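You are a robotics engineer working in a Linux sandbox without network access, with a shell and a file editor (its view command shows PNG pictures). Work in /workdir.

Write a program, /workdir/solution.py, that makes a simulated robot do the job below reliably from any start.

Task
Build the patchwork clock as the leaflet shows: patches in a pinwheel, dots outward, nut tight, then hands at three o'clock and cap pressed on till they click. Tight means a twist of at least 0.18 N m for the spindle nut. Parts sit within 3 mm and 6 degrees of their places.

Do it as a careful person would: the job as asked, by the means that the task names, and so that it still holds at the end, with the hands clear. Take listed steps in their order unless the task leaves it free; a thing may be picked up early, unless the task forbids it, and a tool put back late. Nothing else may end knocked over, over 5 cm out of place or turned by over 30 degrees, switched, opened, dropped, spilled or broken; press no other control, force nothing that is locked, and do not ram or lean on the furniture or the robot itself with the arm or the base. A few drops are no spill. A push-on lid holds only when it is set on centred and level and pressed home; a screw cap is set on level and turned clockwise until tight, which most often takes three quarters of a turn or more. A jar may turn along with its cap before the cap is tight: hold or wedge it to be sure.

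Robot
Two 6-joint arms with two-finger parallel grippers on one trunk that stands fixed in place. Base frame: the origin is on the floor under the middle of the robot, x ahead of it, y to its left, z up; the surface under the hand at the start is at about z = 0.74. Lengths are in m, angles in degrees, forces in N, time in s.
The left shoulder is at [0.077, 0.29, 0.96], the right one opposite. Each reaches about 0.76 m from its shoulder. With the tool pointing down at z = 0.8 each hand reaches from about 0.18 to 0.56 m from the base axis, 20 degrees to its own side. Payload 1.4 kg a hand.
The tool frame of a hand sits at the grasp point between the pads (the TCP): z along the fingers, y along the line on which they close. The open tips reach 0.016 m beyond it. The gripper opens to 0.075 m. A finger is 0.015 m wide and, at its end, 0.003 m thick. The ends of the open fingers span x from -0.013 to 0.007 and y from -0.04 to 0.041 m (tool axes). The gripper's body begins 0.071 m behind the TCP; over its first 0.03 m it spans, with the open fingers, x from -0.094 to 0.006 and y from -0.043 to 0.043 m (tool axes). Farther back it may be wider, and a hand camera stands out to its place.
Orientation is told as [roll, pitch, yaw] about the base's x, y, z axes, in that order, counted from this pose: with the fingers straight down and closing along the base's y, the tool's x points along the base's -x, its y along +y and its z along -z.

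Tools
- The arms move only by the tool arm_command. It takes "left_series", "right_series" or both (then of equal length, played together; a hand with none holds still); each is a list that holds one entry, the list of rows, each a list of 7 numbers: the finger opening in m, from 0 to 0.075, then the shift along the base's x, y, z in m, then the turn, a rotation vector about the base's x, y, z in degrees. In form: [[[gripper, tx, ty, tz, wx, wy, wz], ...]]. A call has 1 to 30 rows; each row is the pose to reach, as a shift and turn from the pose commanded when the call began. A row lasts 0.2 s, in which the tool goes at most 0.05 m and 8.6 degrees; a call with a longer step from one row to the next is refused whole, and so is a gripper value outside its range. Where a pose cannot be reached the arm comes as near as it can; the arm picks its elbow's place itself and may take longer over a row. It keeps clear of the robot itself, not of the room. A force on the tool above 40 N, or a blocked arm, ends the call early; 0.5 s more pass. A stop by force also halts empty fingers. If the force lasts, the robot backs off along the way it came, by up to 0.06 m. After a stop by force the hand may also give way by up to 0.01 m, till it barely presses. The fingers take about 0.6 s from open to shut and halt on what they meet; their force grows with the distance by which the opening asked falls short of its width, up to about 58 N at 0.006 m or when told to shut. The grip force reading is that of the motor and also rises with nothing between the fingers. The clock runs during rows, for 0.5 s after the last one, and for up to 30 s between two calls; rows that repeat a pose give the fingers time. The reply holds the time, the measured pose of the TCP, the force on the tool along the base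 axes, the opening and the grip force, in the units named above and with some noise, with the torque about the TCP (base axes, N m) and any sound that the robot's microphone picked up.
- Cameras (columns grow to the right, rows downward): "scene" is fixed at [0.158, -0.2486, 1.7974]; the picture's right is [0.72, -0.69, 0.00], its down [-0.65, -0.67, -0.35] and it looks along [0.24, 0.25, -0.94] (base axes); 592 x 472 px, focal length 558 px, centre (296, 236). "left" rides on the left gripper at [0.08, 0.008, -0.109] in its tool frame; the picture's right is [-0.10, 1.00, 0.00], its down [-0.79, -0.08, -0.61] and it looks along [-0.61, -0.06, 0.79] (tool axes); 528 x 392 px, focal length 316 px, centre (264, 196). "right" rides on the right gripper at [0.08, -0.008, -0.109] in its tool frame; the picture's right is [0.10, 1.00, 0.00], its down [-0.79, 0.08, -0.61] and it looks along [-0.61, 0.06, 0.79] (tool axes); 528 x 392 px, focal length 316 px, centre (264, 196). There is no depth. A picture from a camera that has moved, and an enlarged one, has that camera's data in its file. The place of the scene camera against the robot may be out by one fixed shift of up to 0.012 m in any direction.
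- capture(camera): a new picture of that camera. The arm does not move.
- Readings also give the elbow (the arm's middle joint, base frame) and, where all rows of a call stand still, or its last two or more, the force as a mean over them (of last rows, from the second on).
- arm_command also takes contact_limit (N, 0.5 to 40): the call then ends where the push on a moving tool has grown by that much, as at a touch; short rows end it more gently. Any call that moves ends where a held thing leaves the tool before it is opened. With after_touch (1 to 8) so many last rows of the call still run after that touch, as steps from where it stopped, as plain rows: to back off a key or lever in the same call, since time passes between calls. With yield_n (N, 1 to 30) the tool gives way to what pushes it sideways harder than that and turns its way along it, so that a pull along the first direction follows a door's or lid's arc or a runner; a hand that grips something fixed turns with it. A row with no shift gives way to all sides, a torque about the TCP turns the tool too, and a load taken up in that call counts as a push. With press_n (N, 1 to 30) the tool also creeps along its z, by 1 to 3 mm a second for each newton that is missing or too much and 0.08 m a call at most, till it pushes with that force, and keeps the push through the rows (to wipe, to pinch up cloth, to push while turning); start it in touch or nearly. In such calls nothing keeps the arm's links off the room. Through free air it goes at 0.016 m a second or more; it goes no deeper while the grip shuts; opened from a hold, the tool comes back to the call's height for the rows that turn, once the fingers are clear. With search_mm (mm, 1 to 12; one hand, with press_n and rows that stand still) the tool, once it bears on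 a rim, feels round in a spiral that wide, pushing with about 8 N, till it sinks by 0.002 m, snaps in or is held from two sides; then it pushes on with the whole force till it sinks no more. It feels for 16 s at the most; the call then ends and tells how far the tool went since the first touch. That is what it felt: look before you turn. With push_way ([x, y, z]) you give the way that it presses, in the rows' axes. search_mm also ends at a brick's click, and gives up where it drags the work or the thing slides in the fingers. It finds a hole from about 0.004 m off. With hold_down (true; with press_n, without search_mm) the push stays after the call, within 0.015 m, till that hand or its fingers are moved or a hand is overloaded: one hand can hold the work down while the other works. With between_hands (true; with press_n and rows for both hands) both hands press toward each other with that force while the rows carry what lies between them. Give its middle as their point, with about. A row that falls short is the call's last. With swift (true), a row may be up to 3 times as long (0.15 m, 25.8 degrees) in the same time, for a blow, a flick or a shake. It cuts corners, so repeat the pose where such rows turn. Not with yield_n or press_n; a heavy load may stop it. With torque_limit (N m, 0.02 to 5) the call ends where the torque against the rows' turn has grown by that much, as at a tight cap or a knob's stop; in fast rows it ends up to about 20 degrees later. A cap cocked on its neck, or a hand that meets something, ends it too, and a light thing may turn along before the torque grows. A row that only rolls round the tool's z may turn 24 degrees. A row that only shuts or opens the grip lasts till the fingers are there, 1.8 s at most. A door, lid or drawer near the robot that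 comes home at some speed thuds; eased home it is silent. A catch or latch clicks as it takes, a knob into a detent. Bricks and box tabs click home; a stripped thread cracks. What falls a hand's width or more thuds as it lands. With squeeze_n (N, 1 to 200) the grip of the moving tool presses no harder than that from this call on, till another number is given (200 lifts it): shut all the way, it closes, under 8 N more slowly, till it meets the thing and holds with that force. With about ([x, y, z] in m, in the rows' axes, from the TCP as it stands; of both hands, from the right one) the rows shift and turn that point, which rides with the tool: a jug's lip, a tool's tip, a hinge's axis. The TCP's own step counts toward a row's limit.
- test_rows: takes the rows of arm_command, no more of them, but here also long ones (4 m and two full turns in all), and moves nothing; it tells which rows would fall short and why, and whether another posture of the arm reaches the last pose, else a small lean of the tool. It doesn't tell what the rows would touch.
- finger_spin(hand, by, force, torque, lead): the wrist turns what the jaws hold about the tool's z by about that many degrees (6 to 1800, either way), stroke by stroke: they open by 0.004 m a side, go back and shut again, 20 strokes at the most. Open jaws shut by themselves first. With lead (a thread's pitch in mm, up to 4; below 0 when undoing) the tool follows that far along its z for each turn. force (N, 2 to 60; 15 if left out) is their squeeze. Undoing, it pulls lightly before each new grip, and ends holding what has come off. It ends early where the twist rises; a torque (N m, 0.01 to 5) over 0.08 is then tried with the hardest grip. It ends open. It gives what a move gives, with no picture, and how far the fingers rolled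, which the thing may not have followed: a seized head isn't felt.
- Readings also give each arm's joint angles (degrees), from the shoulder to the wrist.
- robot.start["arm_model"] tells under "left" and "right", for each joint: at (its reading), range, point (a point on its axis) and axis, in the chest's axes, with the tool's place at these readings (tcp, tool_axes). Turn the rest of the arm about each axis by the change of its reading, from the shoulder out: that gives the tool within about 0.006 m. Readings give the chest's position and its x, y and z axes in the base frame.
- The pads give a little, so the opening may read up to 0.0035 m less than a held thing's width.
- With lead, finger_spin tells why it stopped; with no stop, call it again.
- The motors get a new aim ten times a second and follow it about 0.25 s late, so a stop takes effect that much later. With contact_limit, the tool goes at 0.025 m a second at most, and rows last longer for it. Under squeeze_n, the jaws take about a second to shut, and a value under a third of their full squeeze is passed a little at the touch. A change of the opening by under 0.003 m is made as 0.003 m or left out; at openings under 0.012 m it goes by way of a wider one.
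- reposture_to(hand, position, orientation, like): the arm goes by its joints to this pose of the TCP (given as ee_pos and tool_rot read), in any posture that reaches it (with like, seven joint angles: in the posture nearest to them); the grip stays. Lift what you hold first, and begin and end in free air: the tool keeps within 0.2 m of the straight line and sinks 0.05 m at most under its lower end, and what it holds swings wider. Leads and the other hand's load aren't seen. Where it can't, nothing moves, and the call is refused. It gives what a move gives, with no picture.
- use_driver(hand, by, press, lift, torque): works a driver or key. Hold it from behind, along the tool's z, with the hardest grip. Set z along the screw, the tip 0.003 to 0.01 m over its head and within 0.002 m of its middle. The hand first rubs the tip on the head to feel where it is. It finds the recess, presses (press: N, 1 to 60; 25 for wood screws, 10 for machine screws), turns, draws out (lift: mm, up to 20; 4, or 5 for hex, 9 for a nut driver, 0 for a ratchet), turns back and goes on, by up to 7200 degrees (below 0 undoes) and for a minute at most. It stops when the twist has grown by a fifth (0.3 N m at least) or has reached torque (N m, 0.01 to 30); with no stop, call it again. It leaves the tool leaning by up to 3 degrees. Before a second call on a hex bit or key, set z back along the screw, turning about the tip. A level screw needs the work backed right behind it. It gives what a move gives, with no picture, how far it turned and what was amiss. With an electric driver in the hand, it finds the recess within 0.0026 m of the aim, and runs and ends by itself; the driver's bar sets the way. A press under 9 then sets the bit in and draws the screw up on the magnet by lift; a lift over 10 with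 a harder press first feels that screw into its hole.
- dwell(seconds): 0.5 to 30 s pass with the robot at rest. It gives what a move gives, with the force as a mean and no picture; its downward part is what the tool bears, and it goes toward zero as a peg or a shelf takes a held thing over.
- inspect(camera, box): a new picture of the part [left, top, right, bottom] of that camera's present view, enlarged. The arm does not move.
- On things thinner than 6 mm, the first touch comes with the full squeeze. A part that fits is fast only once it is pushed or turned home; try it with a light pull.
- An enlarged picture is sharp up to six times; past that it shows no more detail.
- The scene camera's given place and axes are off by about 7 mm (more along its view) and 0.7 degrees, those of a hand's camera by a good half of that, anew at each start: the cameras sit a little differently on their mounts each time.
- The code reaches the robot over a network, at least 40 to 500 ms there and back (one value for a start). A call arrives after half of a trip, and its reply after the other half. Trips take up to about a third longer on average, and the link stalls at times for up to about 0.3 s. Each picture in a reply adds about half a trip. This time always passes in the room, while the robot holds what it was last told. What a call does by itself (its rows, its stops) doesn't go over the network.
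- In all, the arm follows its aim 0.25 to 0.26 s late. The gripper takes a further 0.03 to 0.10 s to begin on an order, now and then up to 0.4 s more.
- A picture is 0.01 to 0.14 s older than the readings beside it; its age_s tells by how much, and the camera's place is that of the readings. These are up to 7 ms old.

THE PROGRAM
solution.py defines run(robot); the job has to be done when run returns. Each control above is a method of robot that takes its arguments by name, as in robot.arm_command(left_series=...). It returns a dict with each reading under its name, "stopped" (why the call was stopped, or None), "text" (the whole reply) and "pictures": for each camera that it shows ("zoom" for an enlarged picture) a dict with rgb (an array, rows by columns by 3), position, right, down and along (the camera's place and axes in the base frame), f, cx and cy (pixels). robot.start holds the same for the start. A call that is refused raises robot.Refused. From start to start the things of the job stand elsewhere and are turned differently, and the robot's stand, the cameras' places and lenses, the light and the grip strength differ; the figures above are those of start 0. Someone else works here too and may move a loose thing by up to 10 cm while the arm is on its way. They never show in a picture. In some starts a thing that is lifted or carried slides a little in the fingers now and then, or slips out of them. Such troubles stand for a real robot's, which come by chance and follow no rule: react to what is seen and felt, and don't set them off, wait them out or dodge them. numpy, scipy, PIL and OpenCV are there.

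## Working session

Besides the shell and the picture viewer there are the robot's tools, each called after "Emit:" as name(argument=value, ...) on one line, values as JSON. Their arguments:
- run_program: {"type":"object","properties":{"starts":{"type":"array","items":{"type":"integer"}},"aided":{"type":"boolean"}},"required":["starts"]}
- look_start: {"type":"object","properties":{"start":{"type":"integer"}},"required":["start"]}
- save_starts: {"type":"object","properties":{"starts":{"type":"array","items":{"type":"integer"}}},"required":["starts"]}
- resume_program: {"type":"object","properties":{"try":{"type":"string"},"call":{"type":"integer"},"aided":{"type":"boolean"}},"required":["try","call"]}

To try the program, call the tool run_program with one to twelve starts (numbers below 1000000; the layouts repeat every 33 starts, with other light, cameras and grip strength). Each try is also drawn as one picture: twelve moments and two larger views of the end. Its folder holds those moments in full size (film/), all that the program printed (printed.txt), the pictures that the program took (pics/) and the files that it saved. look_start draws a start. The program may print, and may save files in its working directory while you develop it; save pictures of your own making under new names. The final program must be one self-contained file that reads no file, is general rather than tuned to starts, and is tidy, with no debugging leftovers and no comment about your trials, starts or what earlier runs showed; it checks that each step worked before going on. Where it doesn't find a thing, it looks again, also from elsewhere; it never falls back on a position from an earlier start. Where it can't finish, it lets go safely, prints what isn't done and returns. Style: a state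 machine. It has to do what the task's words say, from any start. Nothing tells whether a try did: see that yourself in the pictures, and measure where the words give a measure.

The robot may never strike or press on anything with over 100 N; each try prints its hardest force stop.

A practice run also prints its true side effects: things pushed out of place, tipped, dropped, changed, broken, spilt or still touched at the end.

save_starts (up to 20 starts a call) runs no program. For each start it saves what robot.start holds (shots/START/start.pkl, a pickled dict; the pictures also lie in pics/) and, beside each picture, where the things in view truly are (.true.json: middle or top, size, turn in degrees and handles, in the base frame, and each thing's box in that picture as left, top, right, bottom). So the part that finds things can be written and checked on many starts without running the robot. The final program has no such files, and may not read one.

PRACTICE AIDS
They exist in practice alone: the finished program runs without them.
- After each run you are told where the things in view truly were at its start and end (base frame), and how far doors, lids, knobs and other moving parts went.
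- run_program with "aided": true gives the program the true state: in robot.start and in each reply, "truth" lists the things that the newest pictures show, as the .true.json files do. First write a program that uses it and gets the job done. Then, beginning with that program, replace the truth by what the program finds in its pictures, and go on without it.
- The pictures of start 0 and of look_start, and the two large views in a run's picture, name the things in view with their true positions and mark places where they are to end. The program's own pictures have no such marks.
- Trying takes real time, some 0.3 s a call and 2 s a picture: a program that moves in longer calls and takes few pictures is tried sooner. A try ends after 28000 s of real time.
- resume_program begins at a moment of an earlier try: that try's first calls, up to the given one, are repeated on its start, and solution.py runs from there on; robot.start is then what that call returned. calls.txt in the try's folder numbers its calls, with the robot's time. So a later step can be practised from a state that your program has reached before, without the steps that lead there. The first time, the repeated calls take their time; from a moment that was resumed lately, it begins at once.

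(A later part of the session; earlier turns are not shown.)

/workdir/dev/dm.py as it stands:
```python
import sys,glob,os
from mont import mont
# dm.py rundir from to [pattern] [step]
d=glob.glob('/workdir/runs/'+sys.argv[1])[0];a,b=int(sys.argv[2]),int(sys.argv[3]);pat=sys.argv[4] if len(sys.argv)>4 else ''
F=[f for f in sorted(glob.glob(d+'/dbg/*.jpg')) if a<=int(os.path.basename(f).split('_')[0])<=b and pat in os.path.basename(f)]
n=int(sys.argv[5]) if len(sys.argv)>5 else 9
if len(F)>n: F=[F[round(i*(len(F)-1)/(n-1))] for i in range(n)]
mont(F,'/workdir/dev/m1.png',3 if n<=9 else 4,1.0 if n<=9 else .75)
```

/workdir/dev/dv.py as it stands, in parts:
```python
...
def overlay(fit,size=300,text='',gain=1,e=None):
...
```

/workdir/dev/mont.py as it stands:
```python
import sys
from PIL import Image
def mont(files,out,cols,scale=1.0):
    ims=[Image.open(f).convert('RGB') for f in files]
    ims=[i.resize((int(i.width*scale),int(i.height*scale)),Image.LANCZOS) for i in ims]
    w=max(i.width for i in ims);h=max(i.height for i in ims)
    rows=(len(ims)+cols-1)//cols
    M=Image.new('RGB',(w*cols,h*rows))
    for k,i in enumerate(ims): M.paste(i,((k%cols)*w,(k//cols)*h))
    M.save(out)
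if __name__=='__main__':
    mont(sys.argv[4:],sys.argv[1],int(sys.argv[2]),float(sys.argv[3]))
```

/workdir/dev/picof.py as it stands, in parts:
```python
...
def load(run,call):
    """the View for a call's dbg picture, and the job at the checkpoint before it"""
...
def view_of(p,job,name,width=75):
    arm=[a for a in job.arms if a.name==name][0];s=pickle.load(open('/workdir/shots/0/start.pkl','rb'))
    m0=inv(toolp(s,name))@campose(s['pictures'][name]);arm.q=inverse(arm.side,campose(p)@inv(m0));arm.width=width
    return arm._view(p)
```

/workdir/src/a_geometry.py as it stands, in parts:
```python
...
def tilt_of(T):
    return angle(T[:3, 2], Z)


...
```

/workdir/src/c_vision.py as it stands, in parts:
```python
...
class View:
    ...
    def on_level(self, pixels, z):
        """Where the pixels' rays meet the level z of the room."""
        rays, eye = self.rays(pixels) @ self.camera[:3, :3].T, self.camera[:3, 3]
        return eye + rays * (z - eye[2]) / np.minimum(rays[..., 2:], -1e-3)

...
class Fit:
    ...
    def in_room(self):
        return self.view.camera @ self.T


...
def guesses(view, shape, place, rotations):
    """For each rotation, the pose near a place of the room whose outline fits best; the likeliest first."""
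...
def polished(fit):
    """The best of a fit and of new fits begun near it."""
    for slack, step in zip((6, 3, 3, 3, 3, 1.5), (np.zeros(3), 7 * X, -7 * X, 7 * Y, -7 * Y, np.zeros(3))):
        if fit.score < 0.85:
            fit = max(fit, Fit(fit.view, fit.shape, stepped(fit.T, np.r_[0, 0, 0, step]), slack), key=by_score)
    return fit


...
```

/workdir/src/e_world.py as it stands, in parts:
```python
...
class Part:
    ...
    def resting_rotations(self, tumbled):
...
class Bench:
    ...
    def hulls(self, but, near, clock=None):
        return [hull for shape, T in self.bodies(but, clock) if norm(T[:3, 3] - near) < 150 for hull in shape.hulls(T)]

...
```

View /workdir/dev/m1.png

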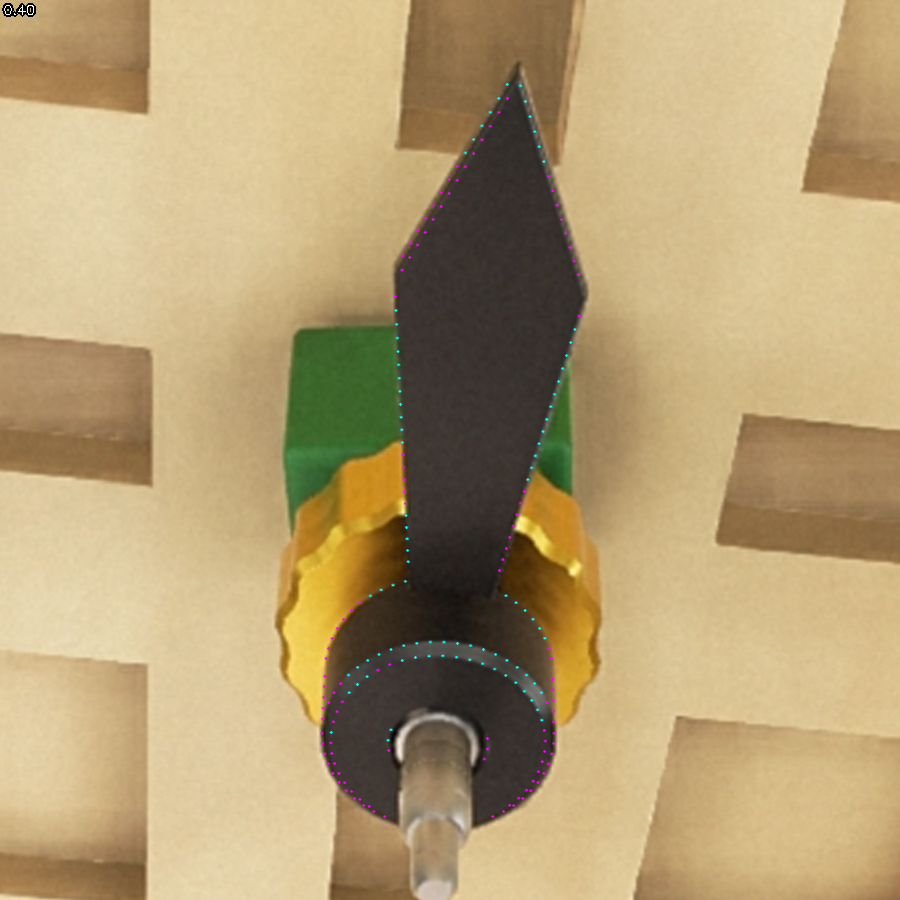

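```bash
cd /workdir && dev/tr 027_start0 636 725 'STATE|plan|seat |insert|TROUBLE|RESULT|TEXT|held|approach' 190 | head -40; echo; dev/tr 027_start8 333 345 'STATE|plan|seat |insert|TROUBLE|RESULT|TEXT|held|approach' 190;  dev/tr 027_start8 915 930 'STATE|plan|seat |insert|TROUBLE|RESULT|TEXT|held|approach|steer' 190; python3 dev/dm.py 027_start0 636 722 '' 12
```

```text
[641] held 0.87 0.87 [1.13 0.28 6.13 -0.28 1.81 0.91] w 54.80
[641] STATE carry t 710.10
[641] STATE bring t 710.10
[643] held 0.88 0.87 [0.02 0. 0.04 0.11 0.03 0.01] w 54.80
[645] held 0.89 0.87 [-0.02 -0.01 0.01 0.03 -0. -0.] w 54.80
[645] STATE align t 715.10
[645] seat [9.01 4.96 -72.04 -1.08 -0.5 -0.19] ledge 6.00 gap 66.04 aside 4.30 F [-3.3 2.1 -2.8]
[647] TROUBLE the clock is not where it was
[647] STATE recover t 718.40
[655] held 0.89 0.87 [-0.05 0.03 -0.02 -0.12 -0.18 -0.] w 54.80
[655] STATE carry t 728.60
[655] STATE bring t 728.60
[657] held 0.88 0.87 [0.05 -0.02 0.03 0.09 0.17 -0.02] w 54.80
[659] held 0.88 0.87 [-0.01 -0.01 0.01 0.02 0.03 -0.] w 54.80
[659] STATE align t 733.10
[659] seat [7.08 2.49 -72.56 -1.37 -0.34 -0.64] ledge 6.00 gap 66.56 aside 4.36 F [-0.6 0.9 -0.2]
[661] seat [3.26 8.4 -26.94 0.78 0.02 0.57] ledge 6.00 gap 20.94 aside 2.38 F [1.4 -1.5 0.2]
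[663] seat [-2.96 1.5 -13. -0.11 0.67 0.32] ledge 6.00 gap 7.00 aside 2.94 F [-1.3 0.8 -0.7]
[665] seat [-0.5 2.7 -12.93 0.32 -0.01 0.32] ledge 6.00 gap 6.93 aside 0.91 F [-0.1 0.1 -0.4]
[667] seat [0.71 -0.07 -5.64 -0.54 -0.56 0.3] ledge 6.00 gap -0.36 aside 0.57 F [-1.9 0.8 -0.7]
[669] held 0.91 0.87 [-0.01 -0.01 0.02 0.11 -0.18 0.03] w 54.80
[670] seat [-0.07 -0.11 -6.95 -0.48 -0.36 0.33] ledge 6.00 gap 0.95 aside 0.49 F [2.5 -1.5 1.1]
[672] seat [-1.46 0.86 -6.99 -0.17 -0.11 0.43] ledge 6.00 gap 0.99 aside 1.22 F [3. -1.8 -0.9]
[674] seat [-1.33 1.03 -6.91 -0.14 -0.12 0.39] ledge 6.00 gap 0.91 aside 1.24 F [-0.2 -0.9 0.]
[676] held 0.92 0.85 [0.01 -0.02 -0.01 0.06 0.05 -0.] w 54.80
[677] seat [-0.71 0.49 -7.07 -0.22 -0.35 0.46] ledge 6.00 gap 1.07 aside 0.34 F [-1. -0.3 0.1]
[677] STATE insert t 747.10
[680] held 0.90 0.75 [0.01 0.01 0. -0.02 0.02 -0.] w 54.80
[681] insert [0.14 -0.27 -3.36 -0.58 -0.61 0.36] gap -2.64 depth 0.00 sight [-0.04 -0.58 -0.82]
[681] STATE align t 750.30
[681] seat [0.14 -0.27 -3.36 -0.58 -0.61 0.36] ledge 6.00 gap -2.64 aside 1.05 F [0.5 -0.7 0.3]
[681] STATE lower t 750.30
[685] held 0.90 0.74 [-0.12 0. 0.03 -0.04 -0.35 -0.] w 54.80
[690] held 0.89 0.74 [-0.02 0.02 0. -0.02 -0.02 -0.] w 54.80
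[691] STATE release t 759.10
[697] RESULT yellow patch True 0.82 0.86 [-0.07 0.21 0.62 -0.16 0.14 -0.45]
[697] STATE choose t 765.60
[697] STATE plan t 765.60
[697] plan left 0.40 open 72.00 [0. 1.03 26.31] q [12.75 54.79 69.21 57.92 -11.32 -97.83] pitch 12.00
[697] STATE approach t 765.60

[335] held 0.86 0.77 [-0.2 1.64 -0.65 -22.15 0.89 1.98] w 22.50
[335] STATE carry t 453.40
[335] STATE bring t 453.40
[337] KEY stopped in row 18 (left hand) the held thing left the tool; the commanded pose is now the measured one
[337] TEXT stopped in row 18 (left hand): the held thing left the tool; the commanded pose is now the measured one
[338] TROUBLE the left arm was stopped: stopped in row 18 (left hand): the held thing left the tool; the commanded pose is now the measured one
[338] STATE recover t 466.20
[339] STATE choose t 467.80
[339] STATE find t 467.80
[916] steer [-1.36 1.36 -5.22 0.46 0.71 -0.35]
[918] steer [-1.36 1.37 -5.21 0.44 0.7 -0.28]
[920] steer [0.65 -0.6 -0.3 0.16 0.41 -0.41]
[922] KEY stopped in row 6 (left hand) the held thing left the tool; the commanded pose is now the measured one
[922] TEXT stopped in row 6 (left hand): the held thing left the tool; the commanded pose is now the measured one
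[923] TROUBLE the left arm was stopped: stopped in row 6 (left hand): the held thing left the tool; the commanded pose is now the measured one
[923] STATE recover t 1224.90
[924] STATE choose t 1226.80
[924] STATE find t 1226.80
```

View /workdir/dev/m1.png

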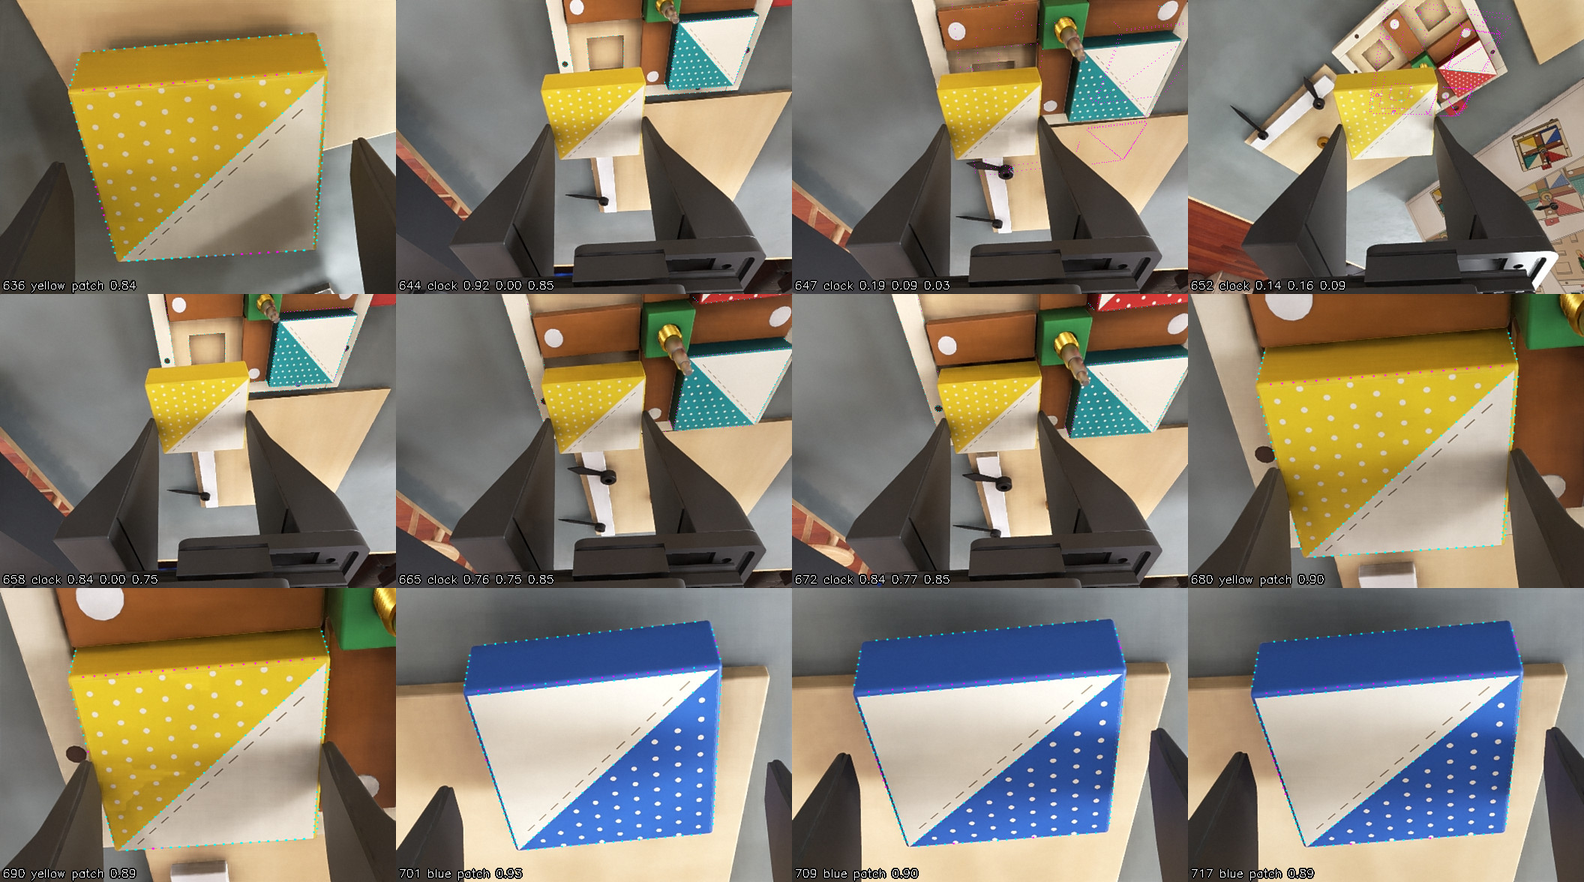

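```bash
cd /workdir && ls runs/027_start0; cat runs/027_start0/printed.txt | head; dev/tr 027_start0 716 760 'STATE|plan|TROUBLE|RESULT|TEXT|held|approach|steer|identify' 160 | head -24; dev/tr 027_start8 890 960 'STATE|PART|plan|TROUBLE|RESULT|TEXT|held|approach|identify' 160; sed -n '718,722p' runs/027_start0/calls.txt | cut -c1-300; dev/tr 027_start0 0 2000 'calibrated|  nut' | head -4
```

```text
calls.txt
ck
dbg
film
film.png
keep
moves.pkl
pics
printed.txt
solution.py
trace.txt
While in state 'align': the clock is not where it was
While in state 'pick': the left arm was stopped: stopped in row 6 (left hand): the held thing left the tool; the commanded pose is now the measured one
While in state 'align': the nut does not come into line with its seat
[717] steer [-0.01 -0.06 -0.28 0.92 0.25 -0.71]
[719] KEY stopped in row 6 (left hand) the held thing left the tool; the commanded pose is now the measured one
[719] TEXT stopped in row 6 (left hand): the held thing left the tool; the commanded pose is now the measured one
[720] TROUBLE the left arm was stopped: stopped in row 6 (left hand): the held thing left the tool; the commanded pose is now the measured one
[720] STATE recover t 788.10
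[721] STATE choose t 789.70
[721] STATE find t 789.70
[724] identify blue patch False 0.86 1.00 -0.94 [508.58 443.68 748.68] 15.25
[724] identify blue patch True 0.86 1.00 -0.94 [508.58 443.68 748.68] 15.25
[724] STATE plan t 794.70
[724] plan left 1.95 open 72.00 [-0.26 0. 25.89] q [20.18 69.36 43.43 67.69 -15.81 -20.81] pitch 6.00
[724] STATE approach t 794.70
[726] approach 0.82 [0. 0. 0.13 -0.21 0.34 -0.07] [0.11 -0.55 -1.03 0. 0. 0.] 0.00
[726] STATE pick t 797.80
[728] steer [0.05 -0.44 1.18 -0.21 0.29 0.02]
[730] steer [-0.13 -1.85 -1.68 0.07 -0.37 -0.72]
[732] steer [2.03 -0.58 -0.73 -1.54 -1.22 0.05]
[734] steer [-0.94 -0.96 0.77 -1.52 -0.53 0.05]
[737] held 0.93 0.86 [-0.16 0.54 -0.29 -1.45 -0.85 0.54] w 55.10
[737] STATE carry t 808.80
[737] STATE bring t 808.80
[739] held 0.94 0.88 [0.12 -0.05 -0.17 0. 0.07 0.03] w 55.10
[741] held 0.95 0.88 [-0.02 0.01 0.01 -0. -0.03 -0.01] w 55.10
[741] STATE align t 814.10
[893] held 0.87 0.73 [0.06 -0. -0.05 0.01 0.15 0.] w 54.80
[898] held 0.87 0.73 [-0. 0. 0. -0.01 0.01 0.01] w 54.80
[899] STATE release t 1193.00
[905] RESULT blue patch True 0.90 0.88 [-0.01 0.36 0.66 -0.07 -0.12 0.57]
[905] STATE choose t 1201.20
[905] PART nut 1
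[905] STATE plan t 1201.20
[905] plan left 0.94 open 41.17 [0.9 -1.56 19.04] q [-44.31 64.3 55.17 44.08 -2.02 -6.01] pitch 18.00
[905] STATE approach t 1201.20
[908] approach 0.87 [1.77 1.42 -0. -0. 0. 0.] [1.52 0.68 3.99 -0.29 0.18 -0.] 0.00
[908] STATE pick t 1206.30
[922] KEY stopped in row 6 (left hand) the held thing left the tool; the commanded pose is now the measured one
[922] TEXT stopped in row 6 (left hand): the held thing left the tool; the commanded pose is now the measured one
[923] TROUBLE the left arm was stopped: stopped in row 6 (left hand): the held thing left the tool; the commanded pose is now the measured one
[923] STATE recover t 1224.90
[924] STATE choose t 1226.80
[924] PART nut 2
[924] STATE find t 1226.80
[928] identify nut False 0.87 1.00 79.90 [377.08 30.31 828.87] 45.44
[928] identify nut True 0.86 1.00 78.87 [377.58 38.15 834.01] 135.92
[930] identify nut False 0.61 0.36 41.78 [445.76 142.99 787.67] 27.89
[930] identify nut True 0.59 0.20 42.49 [446.63 149.47 794.93] 88.00
[932] identify nut False 0.80 1.00 3.51 [435.91 -70.36 744.12] 2.79
[932] identify nut True 0.82 1.00 3.56 [436.33 -70.29 753.14] 177.29
[932] STATE plan t 1237.30
[932] plan left 0.62 open 41.17 [0.89 -0.51 18.81] q [-44.04 71.75 39.87 58.88 5.08 24.76] pitch 12.00
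[932] STATE approach t 1237.30
[936] approach 0.85 [0.3 0.87 -0. -0. 0. 0.] [1.68 1.75 4.43 -0.85 0.82 -0.] 0.00
[936] STATE pick t 1252.90
[955] held 0.84 0.80 [-0.79 0.14 0.86 1.15 -1.23 5.19] w 24.40
[955] STATE carry t 1274.30
[955] STATE bring t 1274.30
[957] held 0.84 0.80 [0.05 0.01 -0.07 1.01 0.15 5.22] w 24.40
[959] held 0.83 0.80 [-0.08 -0.02 0.08 0.14 -0.23 -0.03] w 24.40
[959] STATE align t 1278.50
718 785.2 s arm_command
719 787.3 s arm_command
720 788.1 s reposture_to
721 789.7 s arm_command
722 794.7 s arm_command
[33] calibrated 12 8.85 [4.97 -4. -3.7 -4.2] [443.62 109.61 767.78] 0.41
[71] nut [469.56 -120.5 750.5] -122.90 0.00
```

```bash
cd /workdir && python3 dev/dm.py 027_start8 920 932 '' 9; dev/tr 027_start8 339 400 'STATE|PART|plan|TROUBLE|RESULT|TEXT|identify' 160 | head
```

```text
[339] STATE choose t 467.80
[339] PART strip 3 2
[339] STATE find t 467.80
[342] identify strip 3 False 0.70 0.57 23.58 [475.4 178.82 776.31] 90.53
[342] identify strip 3 True 0.91 0.68 23.90 [474.87 170.64 776.48] 89.56
[343] identify strip 3 False 0.83 0.26 17.59 [485.68 150.06 766.99] 31.70
[343] identify strip 3 True 0.77 0.13 17.68 [490.13 152.44 767.96] 18.32
[344] identify hour hand False 0.88 1.00 1.12 [347.27 -21.65 741.13] 0.11
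[351] identify strip 3 False 0.50 0.66 69.56 [438.61 166.08 816.21] 5.01
[351] identify strip 3 True 0.88 0.97 29.32 [470.41 177.97 780.84] 89.43
```

View /workdir/dev/m1.png

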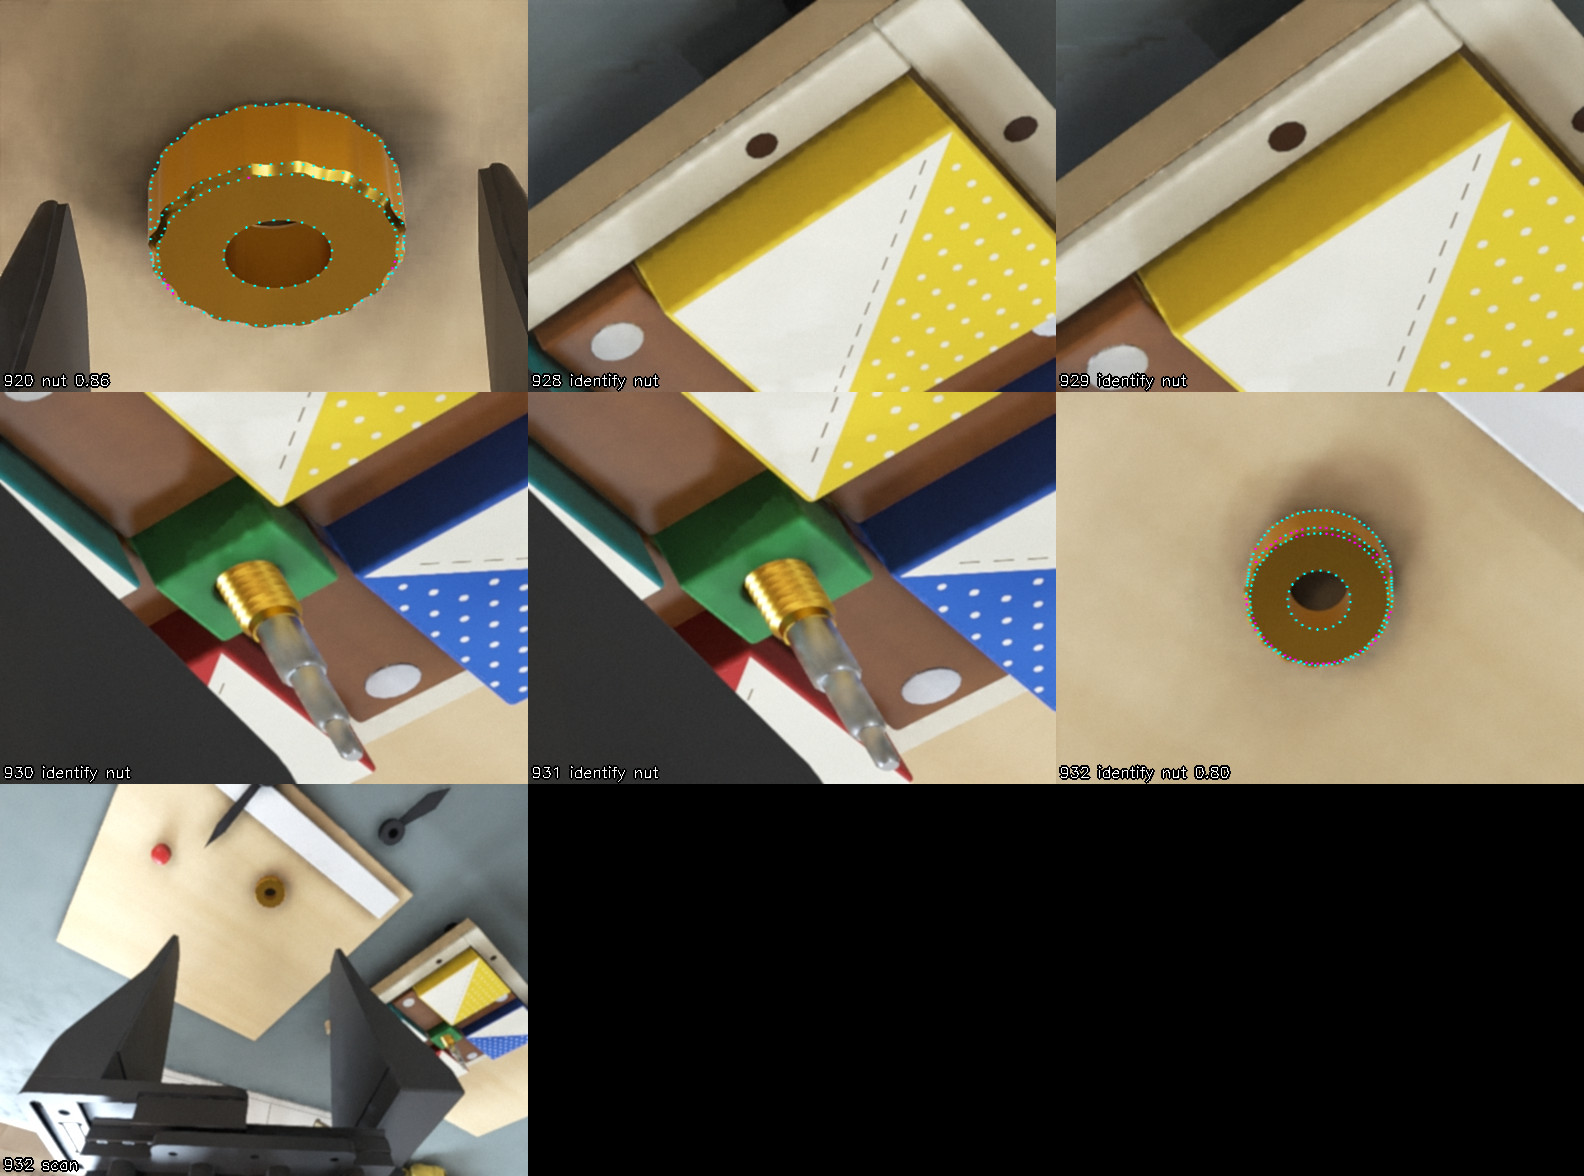

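```bash
cd /workdir/dev && cat picof.py; ls ../runs/027_start8/dbg | awk -F_ '$1>=920 && $1<=932' | tr '\n' ' '; sed -n '922,933p' ../runs/027_start8/calls.txt
```

```text
from dv import *
from g_job import *
import json
from PIL import Image
def load(run,call):
    """the View for a call's dbg picture, and the job at the checkpoint before it"""
    d=glob.glob('/workdir/runs/'+run)[0];j=cv2.imread(sorted(glob.glob(f'{d}/dbg/{call:04d}_*'))[0],cv2.IMREAD_REDUCED_COLOR_8).astype(float)
    calls=[l.split()[-1] for l in open(d+'/calls.txt')];first=int(open(d+'/calls.txt').readline().split()[0])
    F=[f for f in sorted(glob.glob(d+'/pics/*.png'),key=lambda f:int(os.path.basename(f).split('_')[0]))]
    k=len(F)-1-sum(c in('capture','inspect') for c in calls[call-first+1:])
    f=min(F[max(k-2,0):k+3],key=lambda f:np.abs(cv2.resize(cv2.imread(f),j.shape[1::-1],interpolation=cv2.INTER_AREA)-j).mean()+.01*(f!=F[k]))
    p=json.load(open(f[:-4]+'.json'));p['rgb']=np.array(Image.open(f).convert('RGB'))
    cks=sorted(glob.glob(d+'/ck/*.pkl'));job,_=restore([c for c in cks if int(os.path.basename(c)[:4])<=call][-1],None)
    return p,job
def view_of(p,job,name,width=75):
    arm=[a for a in job.arms if a.name==name][0];s=pickle.load(open('/workdir/shots/0/start.pkl','rb'))
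    m0=inv(toolp(s,name))@campose(s['pictures'][name]);arm.q=inverse(arm.side,campose(p)@inv(m0));arm.width=width
    return arm._view(p)
0920_89_nut.jpg 0928_90_identify-nut.jpg 0929_91_identify-nut.jpg 0930_92_identify-nut.jpg 0931_93_identify-nut.jpg 0932_94_identify-nut.jpg 0932_95_scan.jpg 922 1223.9 s arm_command
923 1224.9 s reposture_to
924 1226.8 s arm_command
925 1232.9 s arm_command
926 1237.3 s arm_command
927 1237.6 s capture
928 1238.1 s inspect
929 1239.1 s inspect
930 1239.7 s inspect
931 1240.7 s inspect
932 1241.3 s inspect
933 1246.4 s arm_command
```

```bash
cd /workdir/dev && cat > e1.py <<'EOF'
from picof import *
p,job=load('027_start8',928);v=view_of(p,job,'left');part=[q for q in job.bench.parts if q.kind=='nut'][0]
place=v.on_level(np.array([264.,196.]),CLOCK_FLOOR+22)
behind=v.behind(job.bench.hulls(part.shape,place))
out=[]
for lean in (False,True):
    st=guesses(v,part.shape,place,part.resting_rotations(lean))
    f=polished(max([Fit(behind,part.shape,T,3) for T in st[:8]],key=by_score));print(f.score,f.in_room[:3,3],tilt_of(f.in_room),f.noise,f.T[:3,3],len(f.edges.pixels),f.share_seen)
    out.append(overlay(f,500))
cv2.imwrite('m1.png',np.hstack(out)[...,::-1])
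EOF
python3 e1.py
```

```text
Traceback (most recent call last):
  File "/workdir/dev/e1.py", line 2, in <module>
    p,job=load('027_start8',928);v=view_of(p,job,'left');part=[q for q in job.bench.parts if q.kind=='nut'][0]
                                   ~~~~~~~^^^^^^^^^^^^^^
  File "/workdir/dev/picof.py", line 18, in view_of
    return arm._view(p)
           ~~~~~~~~~^^^
  File "/workdir/src/d_arm.py", line 250, in _view
    return View(picture, self.camera, gripper_hulls(self.width, inv(self.mount)))
                         ^^^^^^^^^^^
  File "/workdir/src/d_arm.py", line 101, in camera
    return self.tool @ self.mount
           ^^^^^^^^^
  File "/workdir/src/d_arm.py", line 97, in tool
    return self.tool_at(self.q)
           ~~~~~~~~~~~~^^^^^^^^
  File "/workdir/src/d_arm.py", line 104, in tool_at
    return forward(self.side, q + self.offsets)
                              ~~^~~~~~~~~~~~~~
TypeError: unsupported operand type(s) for +: 'NoneType' and 'float'
```

View /workdir/dev/m1.png

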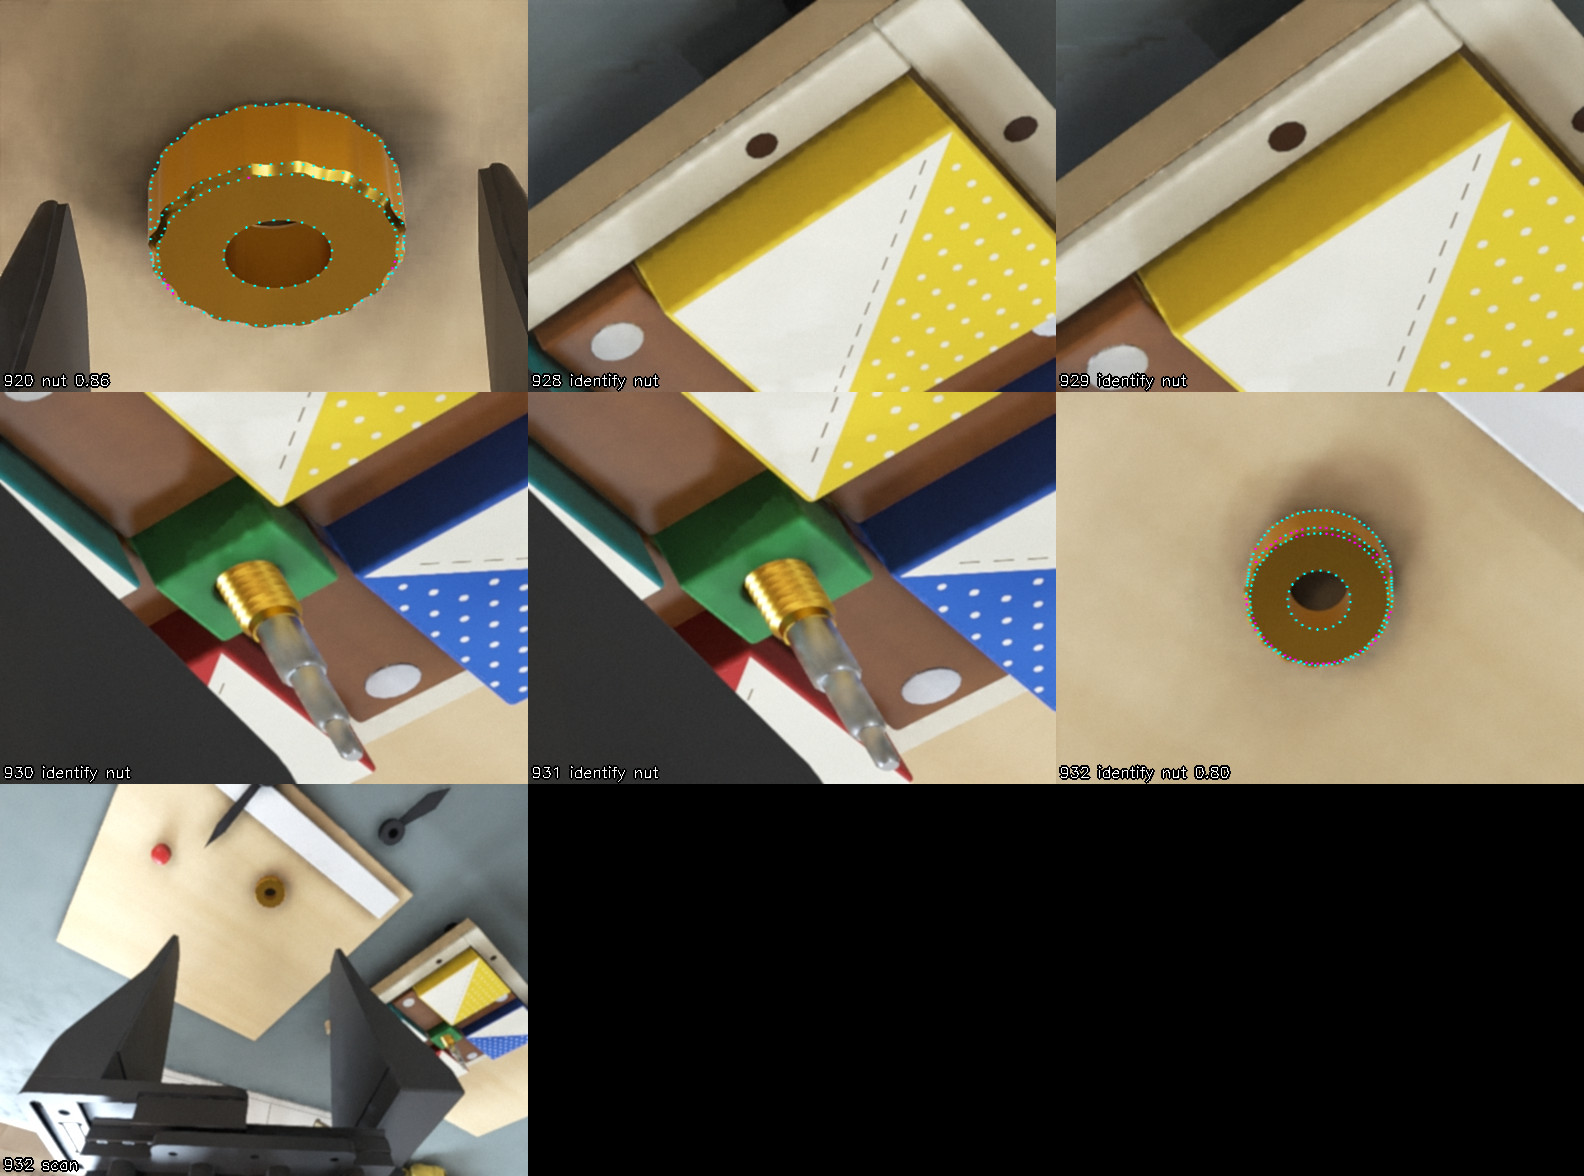

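```bash
cd /workdir/dev && sed -i "s/'left'/'right'/" e1.py && python3 e1.py; grep -E '^\[92[5-9]\]' ../runs/027_start8/trace.txt | cut -c1-200
```

```text
0.8546868369028091 [377.09  31.47 828.04] 44.046193365112735 1.6420531304877817 [121.36 -13.54 204.93] 149 1.0
0.6434039392868224 [367.54  98.83 775.72] 90.53095772934103 1.4987719669177189 [181.57 -18.98 265.86] 86 0.5351851851851852
[928] identify nut False 0.87 1.00 79.90 [377.08  30.31 828.87] 45.44
[928] identify nut True 0.86 1.00 78.87 [377.58  38.15 834.01] 135.92
```

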